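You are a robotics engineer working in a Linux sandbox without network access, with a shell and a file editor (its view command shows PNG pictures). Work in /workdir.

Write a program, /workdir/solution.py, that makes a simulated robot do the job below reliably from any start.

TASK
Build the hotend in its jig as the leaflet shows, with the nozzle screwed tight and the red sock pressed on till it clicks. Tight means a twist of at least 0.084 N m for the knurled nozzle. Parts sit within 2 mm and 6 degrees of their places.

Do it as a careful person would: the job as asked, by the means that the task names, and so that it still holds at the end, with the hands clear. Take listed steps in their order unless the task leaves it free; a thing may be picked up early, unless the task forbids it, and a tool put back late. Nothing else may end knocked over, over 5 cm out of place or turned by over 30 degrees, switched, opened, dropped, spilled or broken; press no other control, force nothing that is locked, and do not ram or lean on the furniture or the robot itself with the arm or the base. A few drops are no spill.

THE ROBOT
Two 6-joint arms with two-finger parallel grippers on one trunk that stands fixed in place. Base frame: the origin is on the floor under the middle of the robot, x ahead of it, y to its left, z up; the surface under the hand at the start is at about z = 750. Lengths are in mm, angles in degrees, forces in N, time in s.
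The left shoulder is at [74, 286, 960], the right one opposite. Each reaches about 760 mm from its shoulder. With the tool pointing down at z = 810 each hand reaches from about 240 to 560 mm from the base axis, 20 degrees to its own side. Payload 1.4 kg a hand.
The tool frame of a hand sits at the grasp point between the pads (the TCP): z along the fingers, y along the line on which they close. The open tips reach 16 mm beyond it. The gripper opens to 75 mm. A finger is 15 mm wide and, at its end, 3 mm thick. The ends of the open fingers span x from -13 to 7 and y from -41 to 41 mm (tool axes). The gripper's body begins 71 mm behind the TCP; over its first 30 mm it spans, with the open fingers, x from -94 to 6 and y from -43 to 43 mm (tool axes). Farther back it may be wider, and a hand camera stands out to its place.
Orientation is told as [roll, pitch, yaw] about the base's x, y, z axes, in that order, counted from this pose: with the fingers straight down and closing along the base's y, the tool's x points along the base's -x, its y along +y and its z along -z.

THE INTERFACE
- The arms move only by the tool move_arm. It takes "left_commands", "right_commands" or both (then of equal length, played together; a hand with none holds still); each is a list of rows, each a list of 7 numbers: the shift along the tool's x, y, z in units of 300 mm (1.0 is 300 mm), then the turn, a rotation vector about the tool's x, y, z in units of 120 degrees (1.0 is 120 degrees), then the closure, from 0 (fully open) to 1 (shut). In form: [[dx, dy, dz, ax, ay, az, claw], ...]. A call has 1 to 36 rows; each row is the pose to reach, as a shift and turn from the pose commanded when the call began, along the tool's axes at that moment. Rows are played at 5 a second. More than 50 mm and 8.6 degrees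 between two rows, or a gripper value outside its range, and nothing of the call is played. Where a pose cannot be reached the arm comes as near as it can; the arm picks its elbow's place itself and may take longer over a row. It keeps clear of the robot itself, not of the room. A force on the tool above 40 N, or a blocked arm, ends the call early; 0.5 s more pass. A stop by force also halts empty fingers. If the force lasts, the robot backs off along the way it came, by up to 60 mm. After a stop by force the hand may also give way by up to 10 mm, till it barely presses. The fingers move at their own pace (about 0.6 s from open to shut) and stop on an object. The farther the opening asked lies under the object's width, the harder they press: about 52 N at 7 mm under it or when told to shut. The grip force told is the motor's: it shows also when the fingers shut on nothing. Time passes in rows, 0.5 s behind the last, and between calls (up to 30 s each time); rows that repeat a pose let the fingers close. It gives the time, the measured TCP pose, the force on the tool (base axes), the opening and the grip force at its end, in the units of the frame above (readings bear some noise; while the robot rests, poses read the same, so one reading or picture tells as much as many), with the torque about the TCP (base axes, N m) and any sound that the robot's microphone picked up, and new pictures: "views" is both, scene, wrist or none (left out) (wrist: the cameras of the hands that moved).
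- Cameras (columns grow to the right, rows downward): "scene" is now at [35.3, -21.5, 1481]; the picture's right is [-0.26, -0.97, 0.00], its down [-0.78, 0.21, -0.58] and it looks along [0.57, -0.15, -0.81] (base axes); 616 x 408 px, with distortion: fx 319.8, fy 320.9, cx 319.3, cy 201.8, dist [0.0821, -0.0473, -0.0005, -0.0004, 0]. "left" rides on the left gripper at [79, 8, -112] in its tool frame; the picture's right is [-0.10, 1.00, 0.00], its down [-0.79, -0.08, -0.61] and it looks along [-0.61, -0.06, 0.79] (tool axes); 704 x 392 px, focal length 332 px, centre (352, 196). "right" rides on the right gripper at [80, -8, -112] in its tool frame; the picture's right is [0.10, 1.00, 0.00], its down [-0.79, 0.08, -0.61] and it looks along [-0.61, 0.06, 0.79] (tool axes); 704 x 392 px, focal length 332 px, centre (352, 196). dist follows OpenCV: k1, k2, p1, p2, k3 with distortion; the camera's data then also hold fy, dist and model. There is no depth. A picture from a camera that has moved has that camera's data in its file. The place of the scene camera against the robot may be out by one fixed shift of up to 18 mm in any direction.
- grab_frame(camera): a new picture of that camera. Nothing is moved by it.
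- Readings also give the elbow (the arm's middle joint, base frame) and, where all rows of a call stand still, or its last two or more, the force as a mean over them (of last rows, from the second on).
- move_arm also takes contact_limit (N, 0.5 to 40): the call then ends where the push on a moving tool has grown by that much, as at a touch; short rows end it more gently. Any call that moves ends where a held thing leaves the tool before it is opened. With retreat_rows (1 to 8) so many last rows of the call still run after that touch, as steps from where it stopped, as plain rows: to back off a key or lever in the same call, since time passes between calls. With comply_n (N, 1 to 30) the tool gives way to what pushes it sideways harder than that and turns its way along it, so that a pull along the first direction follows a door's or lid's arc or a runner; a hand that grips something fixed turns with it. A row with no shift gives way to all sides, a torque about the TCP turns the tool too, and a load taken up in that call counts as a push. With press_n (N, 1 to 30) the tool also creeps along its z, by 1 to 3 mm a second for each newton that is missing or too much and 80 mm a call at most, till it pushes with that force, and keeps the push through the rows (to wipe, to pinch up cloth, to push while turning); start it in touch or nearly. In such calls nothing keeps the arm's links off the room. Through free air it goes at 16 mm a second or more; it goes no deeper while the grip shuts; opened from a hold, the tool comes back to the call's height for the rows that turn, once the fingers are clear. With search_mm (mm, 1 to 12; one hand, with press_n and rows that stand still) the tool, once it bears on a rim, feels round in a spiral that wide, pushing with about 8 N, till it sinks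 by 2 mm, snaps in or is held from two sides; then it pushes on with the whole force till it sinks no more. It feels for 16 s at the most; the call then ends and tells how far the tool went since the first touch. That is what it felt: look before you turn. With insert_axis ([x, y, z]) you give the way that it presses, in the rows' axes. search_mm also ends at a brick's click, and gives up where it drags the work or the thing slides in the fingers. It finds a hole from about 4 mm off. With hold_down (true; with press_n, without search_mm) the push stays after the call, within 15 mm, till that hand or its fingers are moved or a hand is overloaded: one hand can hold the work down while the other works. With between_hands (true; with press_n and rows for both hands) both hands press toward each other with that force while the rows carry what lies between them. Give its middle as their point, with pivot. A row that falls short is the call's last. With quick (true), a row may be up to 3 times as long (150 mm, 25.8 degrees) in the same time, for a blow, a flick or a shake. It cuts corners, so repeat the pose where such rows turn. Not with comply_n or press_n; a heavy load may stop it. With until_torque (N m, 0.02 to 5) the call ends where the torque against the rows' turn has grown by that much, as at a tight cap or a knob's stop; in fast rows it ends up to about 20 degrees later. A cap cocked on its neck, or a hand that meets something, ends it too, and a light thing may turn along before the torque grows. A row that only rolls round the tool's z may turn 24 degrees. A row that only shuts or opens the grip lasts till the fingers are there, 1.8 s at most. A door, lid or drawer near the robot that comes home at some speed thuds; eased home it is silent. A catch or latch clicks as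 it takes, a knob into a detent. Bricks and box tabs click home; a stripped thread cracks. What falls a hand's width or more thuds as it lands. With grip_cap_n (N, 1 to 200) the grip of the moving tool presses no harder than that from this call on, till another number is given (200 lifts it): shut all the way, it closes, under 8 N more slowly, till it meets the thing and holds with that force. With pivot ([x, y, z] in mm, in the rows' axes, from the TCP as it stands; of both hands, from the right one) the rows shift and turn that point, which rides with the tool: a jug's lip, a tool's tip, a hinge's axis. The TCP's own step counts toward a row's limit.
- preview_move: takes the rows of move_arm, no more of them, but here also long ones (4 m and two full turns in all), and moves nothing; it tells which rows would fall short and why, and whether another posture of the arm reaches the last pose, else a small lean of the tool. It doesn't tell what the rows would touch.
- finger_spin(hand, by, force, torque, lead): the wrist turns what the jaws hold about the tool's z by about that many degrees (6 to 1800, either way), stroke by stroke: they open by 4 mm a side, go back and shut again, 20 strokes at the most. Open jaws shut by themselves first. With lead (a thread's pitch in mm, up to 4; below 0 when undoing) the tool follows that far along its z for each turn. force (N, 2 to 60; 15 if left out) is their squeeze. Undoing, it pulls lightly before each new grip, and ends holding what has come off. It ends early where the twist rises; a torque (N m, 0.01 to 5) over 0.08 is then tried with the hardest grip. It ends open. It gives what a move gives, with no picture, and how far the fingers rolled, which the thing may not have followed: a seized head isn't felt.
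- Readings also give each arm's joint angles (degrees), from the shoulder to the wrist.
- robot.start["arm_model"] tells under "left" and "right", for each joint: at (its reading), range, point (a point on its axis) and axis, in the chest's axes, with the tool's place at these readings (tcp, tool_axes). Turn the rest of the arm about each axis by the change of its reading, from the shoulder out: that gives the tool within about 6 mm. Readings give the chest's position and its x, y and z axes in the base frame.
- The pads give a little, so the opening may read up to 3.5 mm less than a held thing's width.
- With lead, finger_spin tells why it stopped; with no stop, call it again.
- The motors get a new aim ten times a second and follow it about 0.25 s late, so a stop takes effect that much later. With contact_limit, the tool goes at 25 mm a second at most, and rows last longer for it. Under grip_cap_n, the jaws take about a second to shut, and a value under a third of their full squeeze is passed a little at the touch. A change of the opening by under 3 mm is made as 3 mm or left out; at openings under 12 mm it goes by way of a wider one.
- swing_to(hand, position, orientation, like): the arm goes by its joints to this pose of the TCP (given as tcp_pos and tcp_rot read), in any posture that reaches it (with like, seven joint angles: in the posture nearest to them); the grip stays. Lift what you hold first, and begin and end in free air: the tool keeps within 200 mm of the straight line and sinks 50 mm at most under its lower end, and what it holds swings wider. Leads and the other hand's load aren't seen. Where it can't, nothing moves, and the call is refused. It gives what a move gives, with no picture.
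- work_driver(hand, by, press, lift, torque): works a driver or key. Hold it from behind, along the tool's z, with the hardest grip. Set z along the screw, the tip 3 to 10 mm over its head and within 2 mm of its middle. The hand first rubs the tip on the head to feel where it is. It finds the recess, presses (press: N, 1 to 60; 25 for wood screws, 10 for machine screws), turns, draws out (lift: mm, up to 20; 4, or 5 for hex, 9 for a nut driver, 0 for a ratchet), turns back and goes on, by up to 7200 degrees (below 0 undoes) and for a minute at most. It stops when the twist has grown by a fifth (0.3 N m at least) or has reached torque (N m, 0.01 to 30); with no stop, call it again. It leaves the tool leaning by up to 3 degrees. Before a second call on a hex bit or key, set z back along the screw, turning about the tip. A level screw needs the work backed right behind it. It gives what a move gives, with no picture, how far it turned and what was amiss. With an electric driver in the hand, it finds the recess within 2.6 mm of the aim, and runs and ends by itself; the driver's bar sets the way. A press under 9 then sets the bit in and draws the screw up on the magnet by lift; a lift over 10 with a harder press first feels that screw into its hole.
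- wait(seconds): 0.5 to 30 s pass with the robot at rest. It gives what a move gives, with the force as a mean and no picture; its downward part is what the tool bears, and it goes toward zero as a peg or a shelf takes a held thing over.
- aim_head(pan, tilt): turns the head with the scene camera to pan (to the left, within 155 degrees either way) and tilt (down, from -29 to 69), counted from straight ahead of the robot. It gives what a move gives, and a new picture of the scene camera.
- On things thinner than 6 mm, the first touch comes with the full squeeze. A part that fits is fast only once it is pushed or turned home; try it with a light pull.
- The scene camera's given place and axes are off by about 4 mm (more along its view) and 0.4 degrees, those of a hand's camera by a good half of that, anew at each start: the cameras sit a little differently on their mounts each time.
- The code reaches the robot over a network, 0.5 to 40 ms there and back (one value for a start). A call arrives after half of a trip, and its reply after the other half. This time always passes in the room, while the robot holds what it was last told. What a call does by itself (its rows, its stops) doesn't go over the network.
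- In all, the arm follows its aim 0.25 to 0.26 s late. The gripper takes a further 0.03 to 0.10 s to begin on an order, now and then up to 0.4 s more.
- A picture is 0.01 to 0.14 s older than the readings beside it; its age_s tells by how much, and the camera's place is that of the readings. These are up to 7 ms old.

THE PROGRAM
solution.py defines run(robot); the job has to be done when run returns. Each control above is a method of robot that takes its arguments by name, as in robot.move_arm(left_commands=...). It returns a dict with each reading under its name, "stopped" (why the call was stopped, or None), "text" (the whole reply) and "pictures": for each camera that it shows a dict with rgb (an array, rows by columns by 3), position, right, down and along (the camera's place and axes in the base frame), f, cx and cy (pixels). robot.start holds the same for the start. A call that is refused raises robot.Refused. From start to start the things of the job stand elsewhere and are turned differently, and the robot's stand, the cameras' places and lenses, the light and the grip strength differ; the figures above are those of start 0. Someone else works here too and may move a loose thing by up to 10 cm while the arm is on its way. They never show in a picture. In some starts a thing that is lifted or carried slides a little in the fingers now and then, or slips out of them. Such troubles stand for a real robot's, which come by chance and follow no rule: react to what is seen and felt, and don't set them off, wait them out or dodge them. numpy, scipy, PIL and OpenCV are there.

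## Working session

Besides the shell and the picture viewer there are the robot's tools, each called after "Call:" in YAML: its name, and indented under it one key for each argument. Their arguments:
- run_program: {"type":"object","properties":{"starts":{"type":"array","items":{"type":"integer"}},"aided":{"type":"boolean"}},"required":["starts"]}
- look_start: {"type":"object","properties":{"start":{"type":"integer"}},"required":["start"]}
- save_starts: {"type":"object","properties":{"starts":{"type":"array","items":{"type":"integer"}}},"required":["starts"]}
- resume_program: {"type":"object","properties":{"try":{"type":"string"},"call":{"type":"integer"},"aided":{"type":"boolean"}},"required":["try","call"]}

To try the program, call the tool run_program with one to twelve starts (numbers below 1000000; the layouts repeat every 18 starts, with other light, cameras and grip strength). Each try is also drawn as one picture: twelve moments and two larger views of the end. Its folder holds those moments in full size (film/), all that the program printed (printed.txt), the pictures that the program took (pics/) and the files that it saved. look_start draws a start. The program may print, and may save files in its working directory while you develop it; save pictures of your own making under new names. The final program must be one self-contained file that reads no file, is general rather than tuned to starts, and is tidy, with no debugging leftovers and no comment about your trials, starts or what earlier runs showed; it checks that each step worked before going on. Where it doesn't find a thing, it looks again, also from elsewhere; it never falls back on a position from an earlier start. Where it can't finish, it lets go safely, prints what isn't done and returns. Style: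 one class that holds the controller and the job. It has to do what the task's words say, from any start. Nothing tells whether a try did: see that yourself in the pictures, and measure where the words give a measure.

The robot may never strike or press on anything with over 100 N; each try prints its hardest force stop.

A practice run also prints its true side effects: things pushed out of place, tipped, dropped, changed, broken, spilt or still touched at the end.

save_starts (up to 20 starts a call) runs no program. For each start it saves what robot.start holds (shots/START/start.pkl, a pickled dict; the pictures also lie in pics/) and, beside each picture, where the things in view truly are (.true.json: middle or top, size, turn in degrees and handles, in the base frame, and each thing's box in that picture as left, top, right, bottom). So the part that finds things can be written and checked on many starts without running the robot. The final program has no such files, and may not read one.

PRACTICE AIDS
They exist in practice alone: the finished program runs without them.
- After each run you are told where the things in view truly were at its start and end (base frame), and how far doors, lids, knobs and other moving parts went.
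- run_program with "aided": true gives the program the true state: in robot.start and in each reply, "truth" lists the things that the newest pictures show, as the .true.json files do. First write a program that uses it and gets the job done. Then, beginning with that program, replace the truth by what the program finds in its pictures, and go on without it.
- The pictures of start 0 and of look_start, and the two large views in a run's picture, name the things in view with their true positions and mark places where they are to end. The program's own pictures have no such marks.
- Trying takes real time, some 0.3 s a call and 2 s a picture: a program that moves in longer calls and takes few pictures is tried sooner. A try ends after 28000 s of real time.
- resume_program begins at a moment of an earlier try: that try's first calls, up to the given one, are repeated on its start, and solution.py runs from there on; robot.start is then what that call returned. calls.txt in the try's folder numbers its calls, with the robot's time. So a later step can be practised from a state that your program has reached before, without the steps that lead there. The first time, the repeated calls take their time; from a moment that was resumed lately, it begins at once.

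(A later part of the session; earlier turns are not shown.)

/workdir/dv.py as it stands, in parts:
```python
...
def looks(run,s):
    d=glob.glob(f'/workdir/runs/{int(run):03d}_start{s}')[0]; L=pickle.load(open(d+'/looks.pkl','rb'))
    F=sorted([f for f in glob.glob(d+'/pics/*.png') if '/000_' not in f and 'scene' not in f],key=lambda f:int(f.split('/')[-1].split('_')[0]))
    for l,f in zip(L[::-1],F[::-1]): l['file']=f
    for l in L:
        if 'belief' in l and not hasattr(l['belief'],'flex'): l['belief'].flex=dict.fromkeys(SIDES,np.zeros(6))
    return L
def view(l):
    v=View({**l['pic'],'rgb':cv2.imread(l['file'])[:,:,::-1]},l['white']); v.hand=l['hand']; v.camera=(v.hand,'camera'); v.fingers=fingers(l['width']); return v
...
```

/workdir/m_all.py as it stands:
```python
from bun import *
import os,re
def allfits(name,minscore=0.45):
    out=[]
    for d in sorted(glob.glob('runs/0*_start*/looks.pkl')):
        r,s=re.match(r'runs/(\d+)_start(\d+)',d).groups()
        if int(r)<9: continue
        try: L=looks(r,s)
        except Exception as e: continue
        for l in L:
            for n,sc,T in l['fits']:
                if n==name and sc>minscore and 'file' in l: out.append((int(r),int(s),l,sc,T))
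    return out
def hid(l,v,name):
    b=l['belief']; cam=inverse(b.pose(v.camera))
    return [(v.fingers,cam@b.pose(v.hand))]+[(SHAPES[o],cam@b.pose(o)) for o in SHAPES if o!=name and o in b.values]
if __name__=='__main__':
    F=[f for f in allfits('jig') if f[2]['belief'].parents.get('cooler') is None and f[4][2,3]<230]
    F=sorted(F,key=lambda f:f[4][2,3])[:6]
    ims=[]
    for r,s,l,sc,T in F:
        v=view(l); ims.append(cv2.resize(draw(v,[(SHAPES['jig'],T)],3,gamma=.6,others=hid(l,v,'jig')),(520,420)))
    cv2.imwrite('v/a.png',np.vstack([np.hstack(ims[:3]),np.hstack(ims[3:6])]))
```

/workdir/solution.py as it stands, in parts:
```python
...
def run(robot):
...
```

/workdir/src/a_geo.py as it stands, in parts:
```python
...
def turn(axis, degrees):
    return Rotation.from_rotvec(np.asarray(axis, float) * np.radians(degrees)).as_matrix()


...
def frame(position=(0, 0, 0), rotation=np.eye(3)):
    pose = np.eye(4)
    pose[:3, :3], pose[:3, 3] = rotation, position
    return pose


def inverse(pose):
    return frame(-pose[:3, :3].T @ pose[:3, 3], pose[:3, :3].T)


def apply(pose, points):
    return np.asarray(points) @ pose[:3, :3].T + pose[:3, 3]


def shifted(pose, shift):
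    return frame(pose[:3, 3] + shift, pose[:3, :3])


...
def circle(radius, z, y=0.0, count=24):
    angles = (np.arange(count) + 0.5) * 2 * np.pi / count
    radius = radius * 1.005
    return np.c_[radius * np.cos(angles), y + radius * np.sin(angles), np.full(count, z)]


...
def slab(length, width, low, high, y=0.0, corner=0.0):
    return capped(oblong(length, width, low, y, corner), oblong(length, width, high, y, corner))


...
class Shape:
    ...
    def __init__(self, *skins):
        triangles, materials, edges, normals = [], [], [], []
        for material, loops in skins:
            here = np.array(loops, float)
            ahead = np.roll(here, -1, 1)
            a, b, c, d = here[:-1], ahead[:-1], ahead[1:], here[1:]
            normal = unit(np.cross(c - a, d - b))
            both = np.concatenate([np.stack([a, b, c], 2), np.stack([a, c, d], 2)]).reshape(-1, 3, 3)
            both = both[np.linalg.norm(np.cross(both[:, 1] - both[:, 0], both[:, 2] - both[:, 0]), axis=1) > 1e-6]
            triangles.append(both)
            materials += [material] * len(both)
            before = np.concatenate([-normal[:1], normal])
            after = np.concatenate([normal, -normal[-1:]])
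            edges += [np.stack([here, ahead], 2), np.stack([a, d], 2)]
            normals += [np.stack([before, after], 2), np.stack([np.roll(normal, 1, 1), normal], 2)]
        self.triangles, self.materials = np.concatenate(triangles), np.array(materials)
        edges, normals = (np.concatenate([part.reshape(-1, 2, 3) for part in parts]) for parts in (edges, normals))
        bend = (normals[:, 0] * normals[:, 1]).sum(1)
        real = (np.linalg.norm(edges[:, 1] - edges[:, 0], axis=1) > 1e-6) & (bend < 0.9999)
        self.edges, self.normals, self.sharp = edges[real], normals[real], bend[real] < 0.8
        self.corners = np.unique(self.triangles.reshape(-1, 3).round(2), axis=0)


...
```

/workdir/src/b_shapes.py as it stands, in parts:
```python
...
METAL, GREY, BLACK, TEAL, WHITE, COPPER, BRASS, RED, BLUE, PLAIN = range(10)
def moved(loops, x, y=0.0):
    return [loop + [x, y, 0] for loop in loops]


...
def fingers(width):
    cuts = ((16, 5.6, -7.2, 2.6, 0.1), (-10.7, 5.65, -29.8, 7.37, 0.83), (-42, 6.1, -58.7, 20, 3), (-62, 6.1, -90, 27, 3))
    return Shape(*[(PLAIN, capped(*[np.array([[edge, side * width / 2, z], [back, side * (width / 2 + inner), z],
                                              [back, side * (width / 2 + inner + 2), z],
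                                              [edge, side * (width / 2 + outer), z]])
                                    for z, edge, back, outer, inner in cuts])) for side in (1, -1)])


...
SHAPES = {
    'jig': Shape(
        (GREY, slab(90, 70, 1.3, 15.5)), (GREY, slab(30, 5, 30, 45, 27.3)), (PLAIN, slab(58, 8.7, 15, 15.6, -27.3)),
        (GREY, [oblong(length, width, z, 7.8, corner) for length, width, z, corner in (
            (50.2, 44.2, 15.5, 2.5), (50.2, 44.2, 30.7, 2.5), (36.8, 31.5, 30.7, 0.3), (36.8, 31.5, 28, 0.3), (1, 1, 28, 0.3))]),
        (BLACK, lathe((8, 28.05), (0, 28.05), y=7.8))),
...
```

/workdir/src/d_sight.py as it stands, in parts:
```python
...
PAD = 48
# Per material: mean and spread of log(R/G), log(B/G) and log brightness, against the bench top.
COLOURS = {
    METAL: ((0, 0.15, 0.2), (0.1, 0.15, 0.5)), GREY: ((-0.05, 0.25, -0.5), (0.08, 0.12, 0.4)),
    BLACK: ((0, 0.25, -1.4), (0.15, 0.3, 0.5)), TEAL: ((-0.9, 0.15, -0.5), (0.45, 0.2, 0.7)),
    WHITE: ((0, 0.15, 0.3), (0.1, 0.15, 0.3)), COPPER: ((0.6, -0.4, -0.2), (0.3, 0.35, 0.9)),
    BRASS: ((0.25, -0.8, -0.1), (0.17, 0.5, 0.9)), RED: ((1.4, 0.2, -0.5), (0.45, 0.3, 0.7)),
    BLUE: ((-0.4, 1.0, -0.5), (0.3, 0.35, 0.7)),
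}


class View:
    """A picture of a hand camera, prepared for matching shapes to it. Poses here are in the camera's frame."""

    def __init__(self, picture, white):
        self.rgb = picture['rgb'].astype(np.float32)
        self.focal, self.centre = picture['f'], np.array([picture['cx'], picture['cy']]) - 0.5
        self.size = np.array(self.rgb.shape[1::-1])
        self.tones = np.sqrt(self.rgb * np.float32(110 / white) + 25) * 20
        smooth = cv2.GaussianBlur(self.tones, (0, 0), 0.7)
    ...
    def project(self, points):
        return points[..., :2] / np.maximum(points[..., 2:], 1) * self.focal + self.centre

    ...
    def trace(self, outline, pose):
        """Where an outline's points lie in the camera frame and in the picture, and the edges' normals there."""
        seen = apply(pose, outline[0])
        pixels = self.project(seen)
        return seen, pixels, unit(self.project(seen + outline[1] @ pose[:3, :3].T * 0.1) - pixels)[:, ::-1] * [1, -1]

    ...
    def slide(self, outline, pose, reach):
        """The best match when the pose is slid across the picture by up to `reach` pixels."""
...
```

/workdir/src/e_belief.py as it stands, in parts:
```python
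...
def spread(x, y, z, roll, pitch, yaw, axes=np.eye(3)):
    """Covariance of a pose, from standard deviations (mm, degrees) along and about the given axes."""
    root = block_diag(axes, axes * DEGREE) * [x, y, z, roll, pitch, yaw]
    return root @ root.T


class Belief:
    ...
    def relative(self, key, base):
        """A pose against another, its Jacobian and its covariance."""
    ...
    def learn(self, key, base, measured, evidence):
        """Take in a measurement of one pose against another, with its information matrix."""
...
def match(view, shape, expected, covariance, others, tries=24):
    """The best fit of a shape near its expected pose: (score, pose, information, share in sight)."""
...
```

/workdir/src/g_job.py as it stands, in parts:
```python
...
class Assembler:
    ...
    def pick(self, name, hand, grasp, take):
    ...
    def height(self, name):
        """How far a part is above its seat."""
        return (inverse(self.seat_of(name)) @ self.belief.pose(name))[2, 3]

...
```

View /workdir/v/a.png

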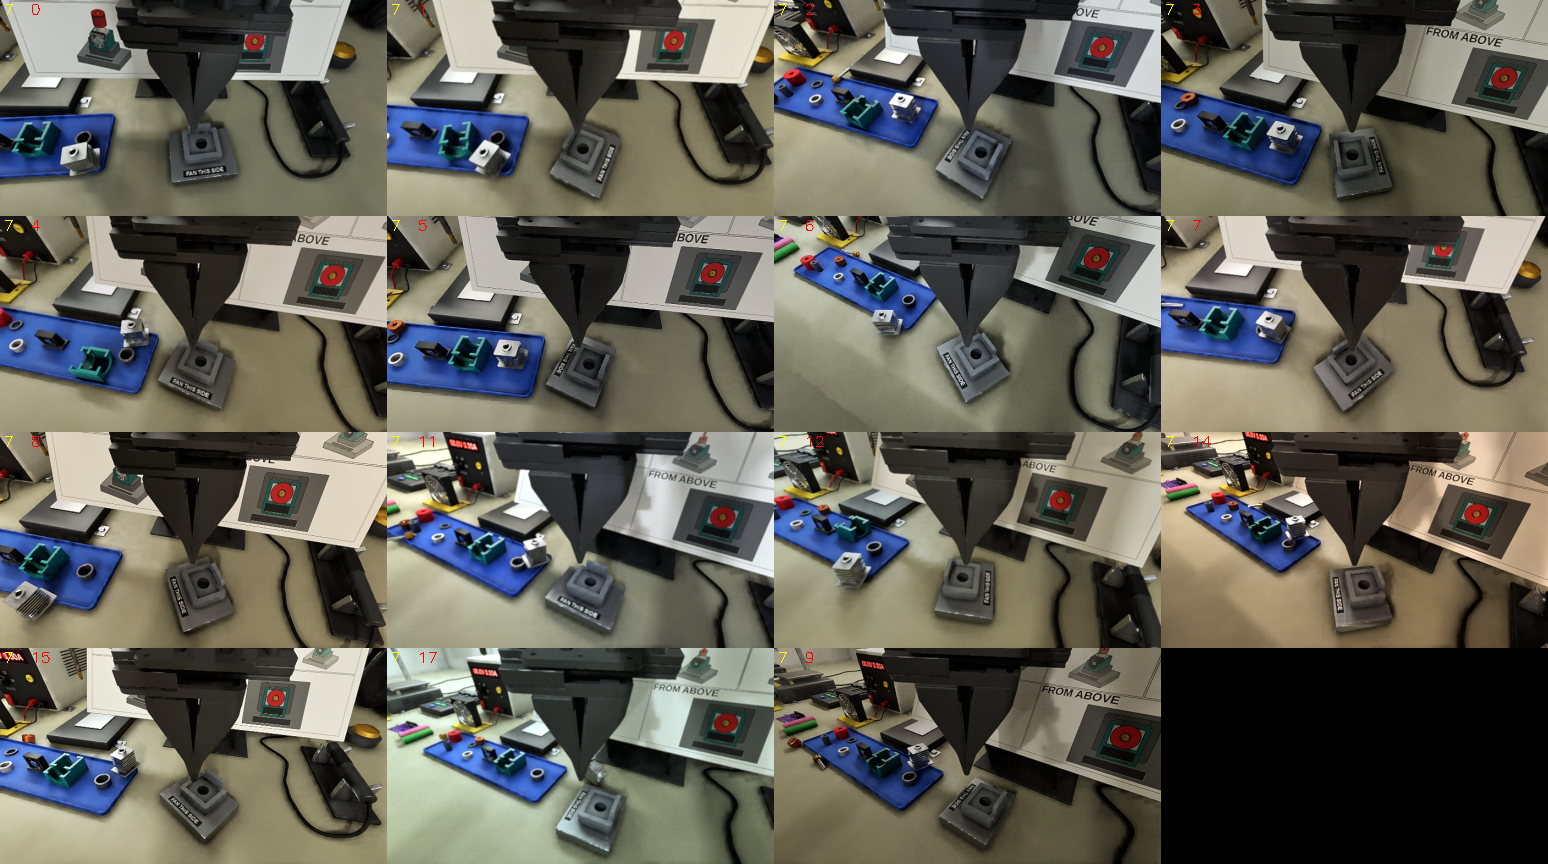

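```bash
cd /workdir; export OPENBLAS_NUM_THREADS=1
python3 - <<'E'
s=open('src/a_geo.py').read()
s=s.replace("        triangles, materials, edges, normals = [], [], [], []\n","        self.skins, triangles, materials, edges, normals = skins, [], [], [], []\n")
open('src/a_geo.py','w').write(s)
s=open('src/b_shapes.py').read()
s=s.replace("for z, edge, back, outer, inner in cuts])) for side in (1, -1)])","for z, edge, back, outer, inner in cuts])) for side in (1, -1)],\n                 (PLAIN, moved(slab(100, 104, -80, -62), -44)))")
open('src/b_shapes.py','w').write(s)
s=open('src/d_sight.py').read()
a=s.index("COLOURS = {"); b=s.index("class View")
s=s[:a]+'''COLOURS = {
    METAL: ((-0.05, 0.19, -0.1), (0.08, 0.1, 0.7)), GREY: ((-0.06, 0.2, -0.55), (0.07, 0.08, 0.5)),
    BLACK: ((-0.05, 0.2, -1.5), (0.15, 0.22, 0.45)), TEAL: ((-1.1, 0.17, -0.7), (0.42, 0.15, 0.8)),
    WHITE: ((-0.04, 0.21, 0.5), (0.08, 0.1, 0.35)), COPPER: ((0.6, -0.3, -0.7), (0.22, 0.25, 0.9)),
    BRASS: ((0.3, -0.75, -0.8), (0.17, 0.33, 1.0)), RED: ((1.3, 0.22, -0.5), (0.4, 0.18, 0.7)),
    BLUE: ((-0.42, 0.85, -0.4), (0.2, 0.25, 0.6)),
}


'''+s[b:]
open('src/d_sight.py','w').write(s)
E
cat > src/e_search.py <<'E'
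from e_belief import *
from collections import namedtuple

BENCH = 750.0
AREA = np.stack(np.meshgrid(np.arange(200, 680, 2.5), np.arange(-520, 440, 2.5), [BENCH]), -1)[:, :, 0]
# material: what marks a thing out, at `centre`, over about `radius`. rests: the turns about x and y in which it can lie.
Looks = namedtuple('Looks', 'material centre radius rests')
LOOKS = {
    'tray': Looks(BLUE, (0, 0, 5), 45, [(0, 0)]),
    'jig': Looks(GREY, (0, 0, 18), 38, [(0, 0)]),
    'cooler': Looks(METAL, (0, 0, 28), 17, [(0, 0), (97.5, 0), (0, 97.5)]),
    'shroud': Looks(TEAL, (0, 0, 13), 19, [(0, 0), (90, 0), (-90, 0), (0, 90), (0, -90), (180, 0)]),
    'fan': Looks(BLACK, (0, 0, 15), 13, [(0, 0), (90, 0), (-90, 0)]),
    'ring': Looks(WHITE, (0, 0, 5), 9, [(0, 0), (0, 90)]),
    'core': Looks(COPPER, (0, 0, 9), 9, [(0, 0), (0, 25), (0, 90), (0, 180)]),
    'nozzle': Looks(BRASS, (0, 0, 35), 6, [(0, 0), (0, 82.5), (0, 98)]),
    'sock': Looks(RED, (0, 0, 11), 13, [(0, 0), (0, 90), (0, 180)]),
}
ROUND = ('ring', 'core', 'nozzle', 'sock')
Fit = namedtuple('Fit', 'score rest seen evidence')


def upright(position, yaw=0.0):
    return frame(position, turn(Z, yaw))


def resting(name, rest, step):
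    """The poses, `step` degrees apart, in which a thing lies that way with its centre over the origin."""
    rotation = turn(X, rest[0]) @ turn(Y, rest[1])
    pose = frame(-np.r_[rotation[:2] @ LOOKS[name].centre, (SHAPES[name].corners @ rotation[2]).min()], rotation)
    span = step if name in ROUND and rest[1] % 180 == 0 else 360
    return [upright(0 * Z, yaw) @ pose for yaw in np.arange(0, span, step)]


def rest_spread(name, across, yaw):
    return spread(across, across, 0.2, 0.1, 0.1, yaw) if name in ('jig', 'tray') else spread(across, across, 1.5, 4, 4, yaw)


def patches(view, name, others, near=None):
    """The places on the bench at which a thing's colour stands out most, the best first."""
    material, centre, radius, _ = LOOKS[name]
    colour = view.maps[2 + material, PAD:-PAD, PAD:-PAD].copy()
    for shape, pose in others:
        for triangle in view.project(apply(pose, shape.triangles)):
            cv2.fillConvexPoly(colour, np.int32(triangle), 0)
    places = AREA + Z * min(centre[2], 20)
    flat = cv2.remap(colour, np.float32(view.project(apply(view.room, places))), None, cv2.INTER_LINEAR)
    inner, outer = (cv2.GaussianBlur(flat, (0, 0), share * radius / 2.5) for share in (0.55, 1.6))
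    strength = (inner - 0.7 * outer) * (1 if near is None else np.linalg.norm(places[..., :2] - near[:2], axis=2) < radius + 25)
    found = []
    while strength.max() > max([0.06] + [0.35 * peak for peak, _ in found]) and len(found) < (5 if near is None else 2):
        found.append((strength.max(), places.reshape(-1, 3)[strength.argmax()]))
        strength[np.linalg.norm(places - found[-1][1], axis=2) < 1.3 * radius] = 0
    return [place for _, place in found]


def rate(view, shape, pose, covariance, others, tries=12):
    """Fit a shape near a pose in the room. The score counts both its edges and its colours."""
    expected, axes = view.room @ pose, block_diag(*[view.room[:3, :3]] * 2)
    lever = np.eye(6)
    lever[:3, 3:] = np.cross(np.eye(3), view.room[:3, 3] - expected[:3, 3])
    met, seen, evidence, share = match(view, shape, expected, axes @ covariance @ axes.T + lever @ view.doubt @ lever.T, others, tries)
    outline = view.outline(shape, seen, others)
    if not met or len(outline[0]) < 20:
        return Fit(0.0, pose, seen, evidence)
    return Fit((met + view.slide(outline, seen, 1)[0]) / 2 * min(1, 0.6 + 0.6 * share), pose, seen, evidence)


def search(view, name, shape, places, others, floor):
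    """Fits of a thing lying in any of its ways about some places, the best first. `floor` tells a place's height."""
    _, centre, radius, rests = LOOKS[name]
    eye, guesses = inverse(view.room)[:3, 3], []

    def lying(pose, through):
        spot = eye + (through - eye) * (floor(through) + apply(pose, centre)[2] - eye[2]) / (through - eye)[2]
        return shifted(pose, [*spot[:2], floor(spot)])

    for place in places:
        reach = (0.5 * radius + 5) * view.focal / apply(view.room, place)[2] * (2.5 if name == 'tray' else 1)
        for rest in rests:
            tried = []
            for pose in resting(name, rest, 5 if name == 'tray' else 15):
                expected = view.room @ lying(pose, place)
                outline = view.outline(shape, expected, others, 100)
                if outline[3] > 0.4 and len(outline[0]) > 20:
                    score, shift = view.slide(outline, expected, reach)
                    tried.append((score, lying(pose, apply(inverse(view.room), shift @ apply(expected, centre)))))
            guesses += sorted(tried, key=lambda guess: -guess[0])[:3]
    guesses.sort(key=lambda guess: -guess[0])
    return sorted([rate(view, shape, pose, rest_spread(name, 2, 6), others) for _, pose in guesses[:6]], key=lambda fit: -fit.score)
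E
cat > t_search.py <<'E'
from dv import *
from e_search import *
def prep(l):
    v=view(l); b=l['belief']; v.room,_,v.doubt=b.relative(None,v.camera); v.hid=[(v.fingers,b.relative(v.hand,v.camera)[0])]; return v
def terr(name,T,t):
    c=apply(T,(SHAPES[name].corners.min(0)+SHAPES[name].corners.max(0))/2); tilt=np.degrees(np.arccos(np.clip(T[2,2],-1,1)))
    yaw=(np.degrees(np.arctan2(T[1,0],T[0,0]))-t['yaw']+180)%360-180
    if name=='cooler': yaw=(yaw+90)%180-90
    return np.linalg.norm((c-t['centre'])[:2]),tilt-t['tilt'],0 if name in ROUND or t['tilt']>30 else yaw
if __name__=='__main__':
  for d in sorted(glob.glob('runs/00[78]_start*'))[int(sys.argv[1])::int(sys.argv[2])]:
    r,s=d[5:8],d.split('start')[1]; L=looks(r,s); t0=time.time(); truth=L[-1]['truth']; out=f'{s}:'
    V=[prep(l) for l in L[2:8]]
    for name in sys.argv[3:] or LOOKS:
        out+=' '+name[:3]+' '
        for k,(l,v) in enumerate(zip(L[2:8],V)):
            if k not in(0,1,3,4) or name not in truth: continue
            b=l['belief']; tr=b.pose('tray') if 'tray' in b.values else upright([*truth['tray']['centre'][:2],750],truth['tray']['yaw'])
            floor=lambda p:750+4*(name not in('jig','tray') and (np.abs(apply(inverse(tr),p)[:2])<[158,46]).all())
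            F=search(v,name,SHAPES[name],patches(v,name,v.hid),v.hid,floor)
            if not F: out+='-,'; continue
            e=terr(name,inverse(v.room)@F[0].seen,truth[name]); ok=e[0]<(35 if k in(0,3) else 14)
            out+=f"{F[0].score*100:.0f}"+('x' if not ok else 'o' if abs(e[1])>13 or abs(e[2])>12 else '')+','
    print(out,'%.0fs'%(time.time()-t0),flush=True)
E
(python3 t_search.py 0 2 > v/o1.txt 2>&1 &  python3 t_search.py 1 2 > v/o2.txt 2>&1; wait); cat v/o1.txt v/o2.txt
```

```text
Still running in the background as job /tmp/bash_jobs.1000/a43dad7fdf2a (pid 4971).
```

```bash
cd /workdir; cat v/o1.txt v/o2.txt; uptime
```

```text
0: tra 74o,80,69,76, jig 99,66x,67x,86x, coo 93,97,60x,61x, shr 97,93,63x,92, fan 65x,64x,80x,66x, rin 73x,76x,57x,52x, cor 47x,95,75x,67x, noz 60x,69x,60,88, soc 48x,109x,106,101, 152s
2: tra 82,83,64,81, jig 109,60x,82,56x, coo 82x,78,62x,70x, shr 93,92,89,89, fan 85x,62x,81o,55x, rin 82x,84x,53x,44x, cor 69x,91,81,100, noz 74x,65x,67,57x, soc 104,98,100,96, 145s
4: tra 83o,82,76o,87, jig 99,101,63,83, coo 62x,72x,67x,60x, shr 102,102,100,101, fan 67x,60x,93o,63x, rin 76x,72x,60x,47x, cor 60x,91,61x,92, noz 57x,77,61x,74x, soc 87o,105,106,105, 139s
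6: tra 78o,72,67x,85, jig 105,62x,52x,52x, coo 98,98,66x,57x, shr 98,99,95,95, fan 74x,83x,69x,64x, rin 69x,85x,60x,85x, cor 96x,92,63x,78, noz 91x,65x,67o,57x, soc 101x,97,103,101, 144s
1: tra 79,74,69o,85, jig 99,96,80,79, coo 88,100,89,75x, shr 83,92,105,106, fan 70x,70x,64x,58x, rin 81x,83x,44x,76x, cor 52x,89,98,75x, noz 45x,82,80,87, soc 55x,93,107,109, 151s
3: tra 86,80,67o,83, jig 103,87,72,79, coo 62x,74x,70x,83x, shr 101,99,100,97, fan 69x,69x,52x,66x, rin 79x,86x,58x,65x, cor 100,100,92,60x, noz 64x,79,54x,75, soc 78x,97,106,99, 148s
5: tra 91,83,77,79, jig 109,104,86,84, coo 66x,84x,67x,46x, shr 99,101,102,102, fan 66x,83x,90x,83o, rin 80x,78x,60x,83x, cor 102,95,91,93, noz 67x,74x,53x,67x, soc 70x,110,105,97, 137s
7: tra 75,74,73o,85, jig 104,69x,83,55x, coo 69x,64x,69x,72x, shr 93,91,100,102, fan 64x,86o,79x,85x, rin 74x,52x,72x,44x, cor 52x,83,101,96, noz 41x,70x,92,89, soc 53x,97,113,106, 141s
 11:29:14 up  5:18,  0 users,  load average: 2.02, 1.83, 1.16
```

```bash
cd /workdir; export OPENBLAS_NUM_THREADS=1; kill -- -$(cat /tmp/bash_jobs.1000/a43dad7fdf2a/pid); cat > t_s2.py <<'E'
from t_search import *
def show(r,s,k,names):
    L=looks(r,s); l=L[2+k]; v=prep(l); b=l['belief']; tr=b.pose('tray'); im=cv2.resize(v.rgb[:,:,::-1].astype(np.uint8),None,fx=1.1,fy=1.1); T=[]
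    for name,c in zip(names,[(0,255,255),(255,0,255),(0,255,0),(255,255,0),(0,128,255)]):
        floor=lambda p:750+4*(name not in('jig','tray') and (np.abs(apply(inverse(tr),p)[:2])<[158,46]).all())
        P=patches(v,name,v.hid); F=search(v,name,SHAPES[name],P,v.hid,floor)
        for p in P: cv2.drawMarker(im,tuple(int(x) for x in v.project(apply(v.room,p))*1.1),c,cv2.MARKER_TILTED_CROSS,9,2)
        for f in F[:1]:
            U=v.trace(v.outline(SHAPES[name],f.seen,v.hid),f.seen)[1]*1.1
            for u in U: cv2.circle(im,(int(u[0]),int(u[1])),0,c)
            T.append((f'{name}{f.score:.2f}',U.mean(0),c))
    im=np.ascontiguousarray(im[::-1,::-1])
    for t,u,c in T: cv2.putText(im,t,(int(im.shape[1]-u[0]),int(im.shape[0]-u[1]-12)),0,.45,c,1)
    return im
if __name__=='__main__':
    N=['cooler','fan','ring','nozzle']
    cv2.imwrite('v/a.png',np.vstack([np.hstack([show(7,3,1,N),show(7,3,3,N)]),np.hstack([show(7,0,1,N),show(7,5,3,N)])]))
E
python3 t_s2.py
```

```text
(no output)
```

View /workdir/v/a.png

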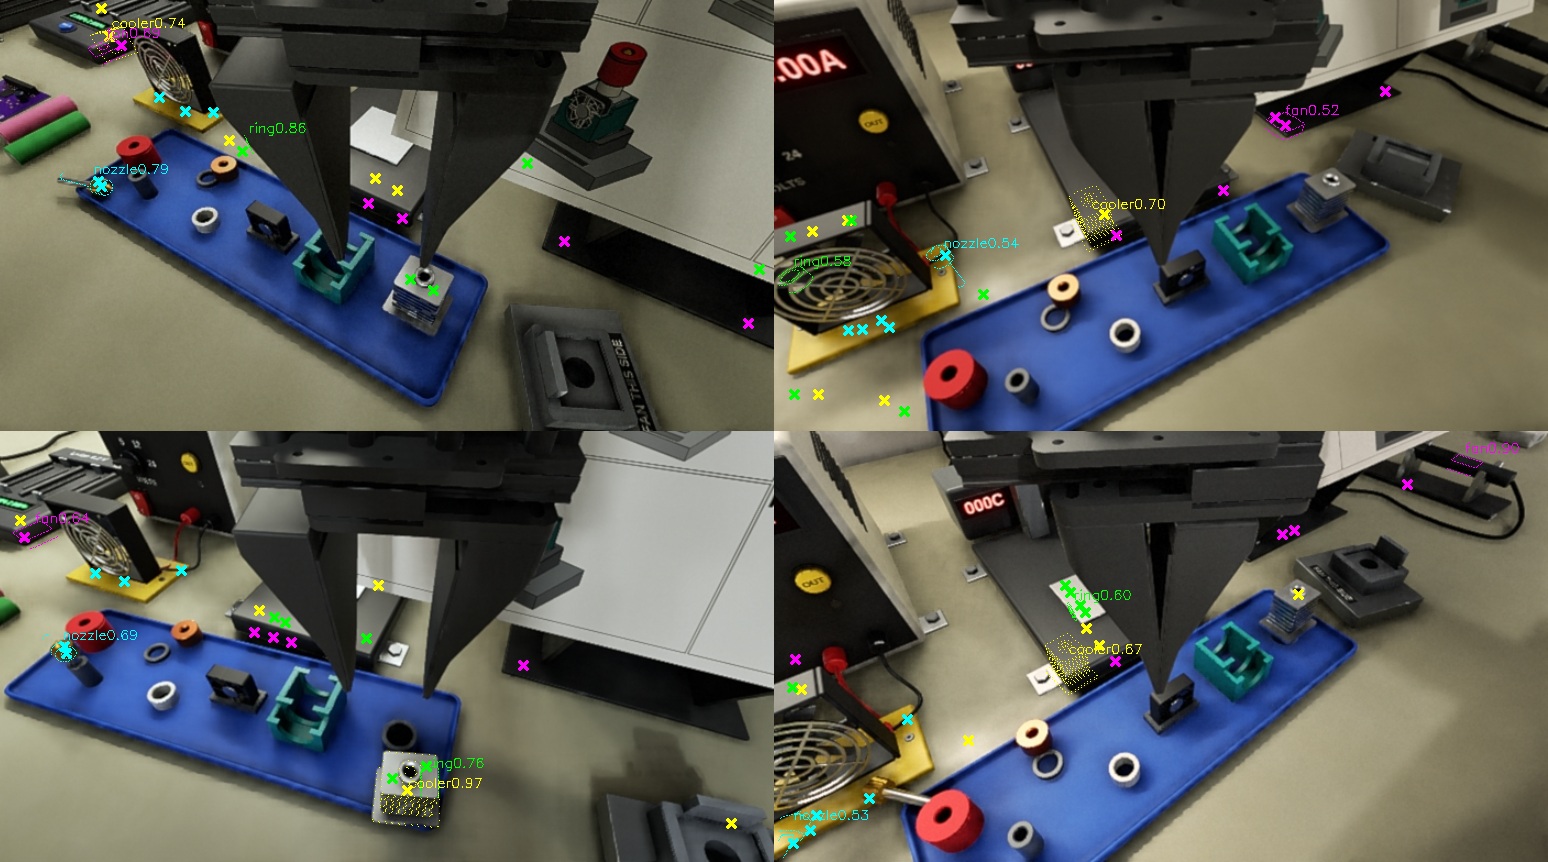

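```bash
cd /workdir; export OPENBLAS_NUM_THREADS=1; cat > t_p.py <<'E'
from t_search import *
import cProfile,pstats
L=looks(7,3); l=L[3]; t0=time.time(); v=prep(l); print(time.time()-t0)
def go():
    for name in LOOKS:
        t0=time.time(); P=patches(v,name,v.hid); t1=time.time(); search(v,name,SHAPES[name],P,v.hid,lambda p:754); print(name,len(P),'%.2f %.2f'%(t1-t0,time.time()-t1),end='; ')
cProfile.run('go()','v/p.prof'); pstats.Stats('v/p.prof').sort_stats('tottime').print_stats(9)
E
python3 t_p.py | cut -c1-330 | grep -v "^$"
```

```text
0.37914085388183594
tray 5 0.05 8.23; jig 5 0.04 2.33; cooler 5 0.04 5.25; shroud 5 0.03 7.34; fan 5 0.05 2.98; ring 5 0.04 1.57; core 5 0.04 2.49; nozzle 5 0.03 2.40; sock 5 0.04 1.83; Mon Dec 28 11:31:18 2026    v/p.prof
         3928647 function calls (3928645 primitive calls) in 34.797 seconds
   Ordered by: internal time
   List reduced from 215 to 9 due to restriction <9>
   ncalls  tottime  percall  cumtime  percall filename:lineno(function)
     5149    6.580    0.001    9.904    0.002 /workdir/src/a_geo.py:103(cast)
     3418    4.132    0.001   10.731    0.003 /workdir/src/d_sight.py:87(slide)
     2832    2.412    0.001   17.555    0.006 /workdir/src/d_sight.py:41(outline)
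    28916    1.743    0.000    1.775    0.000 /workdir/src/a_geo.py:26(apply)
    83255    1.457    0.000    1.457    0.000 {method 'reduce' of 'numpy.ufunc' objects}
     1080    1.184    0.001    2.548    0.002 /workdir/src/d_sight.py:99(nearest_edges)
```

```bash
cd /workdir; export OPENBLAS_NUM_THREADS=1; python3 - <<'E'
s=open('src/e_search.py').read()
a=s.index("def patches("); b=s.index("def rate(")
s=s[:a]+'''def patches(view, name, others, allowed, count):
    """The allowed places of the bench at which a thing's colour stands out most, the best first."""
    material, centre, radius, _ = LOOKS[name]
    colour = np.sqrt(view.maps[2 + material, PAD:-PAD, PAD:-PAD])
    for shape, pose in others:
        for triangle in view.project(apply(pose, shape.triangles[shape.materials != BLUE])):
            cv2.fillConvexPoly(colour, np.int32(triangle), 0)
    places = AREA + Z * min(centre[2], 20)
    seen = apply(view.room, places)
    flat = cv2.remap(colour, np.float32(view.project(seen)), None, cv2.INTER_LINEAR)
    inner, outer = (cv2.GaussianBlur(flat, (0, 0), share * radius / 2.5) for share in (0.55, 1.6))
    strength = (inner - 0.8 * outer) * allowed * (np.linalg.norm(seen, axis=2) < 280 + 8 * radius)
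    found = []
    while strength.max() > max([0.05] + [0.3 * peak for peak, _ in found]) and len(found) < count:
        found.append((strength.max(), places.reshape(-1, 3)[strength.argmax()]))
        strength[np.linalg.norm(places - found[-1][1], axis=2) < 1.3 * radius + 4] = 0
    return [place for _, place in found]


'''+s[b:]
open('src/e_search.py','w').write(s)
s=open('t_search.py').read()
s=s[:s.index("if __name__")]+'''def survey(r,s,ks=(0,1,3,4),names=('jig','shroud','sock','core','cooler','fan','ring','nozzle'),keep=None):
    L=looks(r,s); t0=time.time(); truth=L[-1]['truth']; V=[]; res={n:[] for n in names}
    for k in ks:
        l=L[2+k]; l=dict(l,belief=L[3+k]['belief']) if 0 else l; v=prep(l); b=l['belief']
        if 'tray' not in b.values: b.put('tray',upright([*truth['tray']['centre'][:2],750],truth['tray']['yaw']),spread(3,3,.2,.1,.1,2))
        E,_,C=b.relative('tray',v.camera); met,seen,ev,_=match(v,SHAPES['tray'],E,C,v.hid)
        if met>.3: b.learn('tray',v.camera,seen,ev)
        v=prep(l); tr=b.pose('tray'); H=v.hid+[(SHAPES['tray'],v.room@tr)]; allowed=np.interp(AREA[...,0]-tr[0,3],[50,85,90],[1,.5,0])
        for name in names:
            floor=lambda p:750+4*(name not in('jig','tray') and (np.abs(apply(inverse(tr),p)[:2])<[158,46]).all())
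            P=patches(v,name,H,allowed,6 if name=='nozzle' else 4); F=search(v,name,SHAPES[name],P,H,floor)
            if keep is not None: keep.append((k,v,name,P,F))
            if not F or name not in truth: res[name].append('-'); continue
            T=upright([*truth['tray']['centre'][:2],750],truth['tray']['yaw'])@inverse(tr)@inverse(v.room)@F[0].seen
            e=terr(name,T,truth[name]); res[name].append(f"{F[0].score*100:.0f}"+('x' if e[0]>(25 if name=='jig' else 14) else 'o' if abs(e[1])>13 or abs(e[2])>12 else ''))
            if F[0].score>.85: H=H+[(SHAPES[name],F[0].seen)]
    print(f'{s}:',' '.join(n[:3]+' '+','.join(x) for n,x in res.items()),'%.0fs'%(time.time()-t0),flush=True)
if __name__=='__main__':
  for d in sorted(glob.glob('runs/00[78]_start*'))[int(sys.argv[1])::int(sys.argv[2])]: survey(d[5:8],d.split('start')[1],(1,3,4))
'''
open('t_search.py','w').write(s)
E
(timeout 560 python3 t_search.py 0 2 > v/o1.txt 2>&1 &  timeout 560 python3 t_search.py 1 2 > v/o2.txt 2>&1; wait); cat v/o1.txt v/o2.txt
```

```text
0: jig 72,89,87 shr 94,101,99 soc 106,104,102 cor 95,89,73o coo 98,53x,46x fan 82x,84,94o rin 105,49x,103 noz 49x,76,94 84s
2: jig 48x,81,40x shr 92,85,89 soc 98,97,94 cor 57x,79,97 coo 79,43x,60x fan 65x,63x,89o rin 96,50x,94 noz 70x,60,50x 87s
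4: jig 100,84,83 shr 101,96,103 soc 107,106,108 cor 89,51x,91 coo 63x,53x,48x fan 77x,102o,53x rin 110,38x,109 noz 45x,55x,74 91s
6: jig 46x,52x,50x shr 100,94,95 soc 68x,101,100 cor 46x,39x,78 coo 108,58x,50x fan 93,78x,98o rin 110,102,103 noz 49x,66x,67x 89s
8: jig 51,87,46o shr 97,96,100 soc 112,113,108 cor 56x,55x,84 coo 59x,48x,66x fan 67x,105o,95o rin 107,70x,55x noz 97,93,73 90s
12: jig 35x,63x,56x shr 78,97,95 soc 75x,107,106 cor 49x,89,93 coo 99,49x,52x fan 79o,95x,90 rin 47x,38x,108 noz 41x,82x,76 84s
1: jig 96,83,79 shr 92,107,107 soc 96,107,109 cor 93,97,60x coo 92,52x,49x fan 60x,71x,101o rin 96,52x,111 noz 36x,69,87 86s
3: jig 83,71,78 shr 98,100,96 soc 104,112,98 cor 101,92,48x coo 65x,48x,64x fan 63x,98o,97o rin 107,51x,105 noz 47x,61x,78 99s
5: jig 104,85,84 shr 100,102,106 soc 110,106,99 cor 96,90,95 coo 63x,66x,56x fan 82x,60x,94o rin 117,62x,109 noz 51x,69,80 91s
7: jig 35x,93,46x shr 92,100,102 soc 107,113,106 cor 83,100,96 coo 55x,48x,50x fan 71x,106o,97o rin 107,36x,39x noz 86,92,90 92s
11: jig 49o,78,56x shr 79,100,98 soc 70x,112,105 cor 46x,95,101 coo 68x,55x,53x fan 59x,102o,98 rin 93,47x,104 noz 51x,75,87 93s
14: jig 32x,38x,51x shr 84,94x,95 soc 86x,105x,101 cor 32x,78x,88 coo 46x,46x,44x fan 77x,88x,86o rin 103,102x,101 noz 46x,57x,64x 88s
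```

```bash
cd /workdir; export OPENBLAS_NUM_THREADS=1; cat > t_s3.py <<'E'
from t_search import *
ims=[]
for r,s,k in((7,3,1),(7,4,1),(7,5,1),(7,7,1),(8,11,1),(8,14,1),(8,17,1),(7,8,1)):
    L=looks(r,s); l=L[2+k]; v=prep(l); t=L[-1]['truth']; b=l['belief']; tr=b.pose('tray'); T=tr@inverse(upright([*t['tray']['centre'][:2],750],t['tray']['yaw']))
    c=v.project(apply(v.room@T,t['cooler']['centre'])).astype(int); x,y=np.clip(c-[45,45],0,v.size-91)
    a=v.rgb[y:y+90,x:x+90,::-1]; m=v.maps[2+METAL,PAD:-PAD,PAD:-PAD][y:y+90,x:x+90,None]*np.ones(3)*255
    bg=np.clip(v.colour[y:y+90,x:x+90,1:2]*300+60,0,255)*np.ones(3)
    ims.append(cv2.resize(np.vstack([a[::-1,::-1],m[::-1,::-1],bg[::-1,::-1]]).astype(np.uint8),None,fx=2.1,fy=2.1,interpolation=cv2.INTER_CUBIC))
row=np.hstack(ims); F=[]
from m_all import allfits
A=allfits('fan',.5); A.sort(key=lambda f:(inverse(f[4])[1,3])/np.linalg.norm(f[4][:3,3]))
for r,s,l,sc,T in A[:4]+A[-4:]:
    v=view(l); c=v.project(apply(T,[0,0,15])).astype(int); h=int(27*332/T[2,3]); x,y=np.clip(c-h,0,v.size-2*h-1); F.append(cv2.resize((255*(v.rgb[y:y+2*h,x:x+2*h,::-1][::-1,::-1]/255)**.6).astype(np.uint8),(189,189),interpolation=cv2.INTER_CUBIC))
print([int(inverse(f[4])[1,3]) for f in A[:4]+A[-4:]])
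cv2.imwrite('v/a.png',np.vstack([row,np.hstack(F)]))
E
python3 t_s3.py
```

```text
[-159, -124, -124, -131, -7, -7, 17, 18]
```

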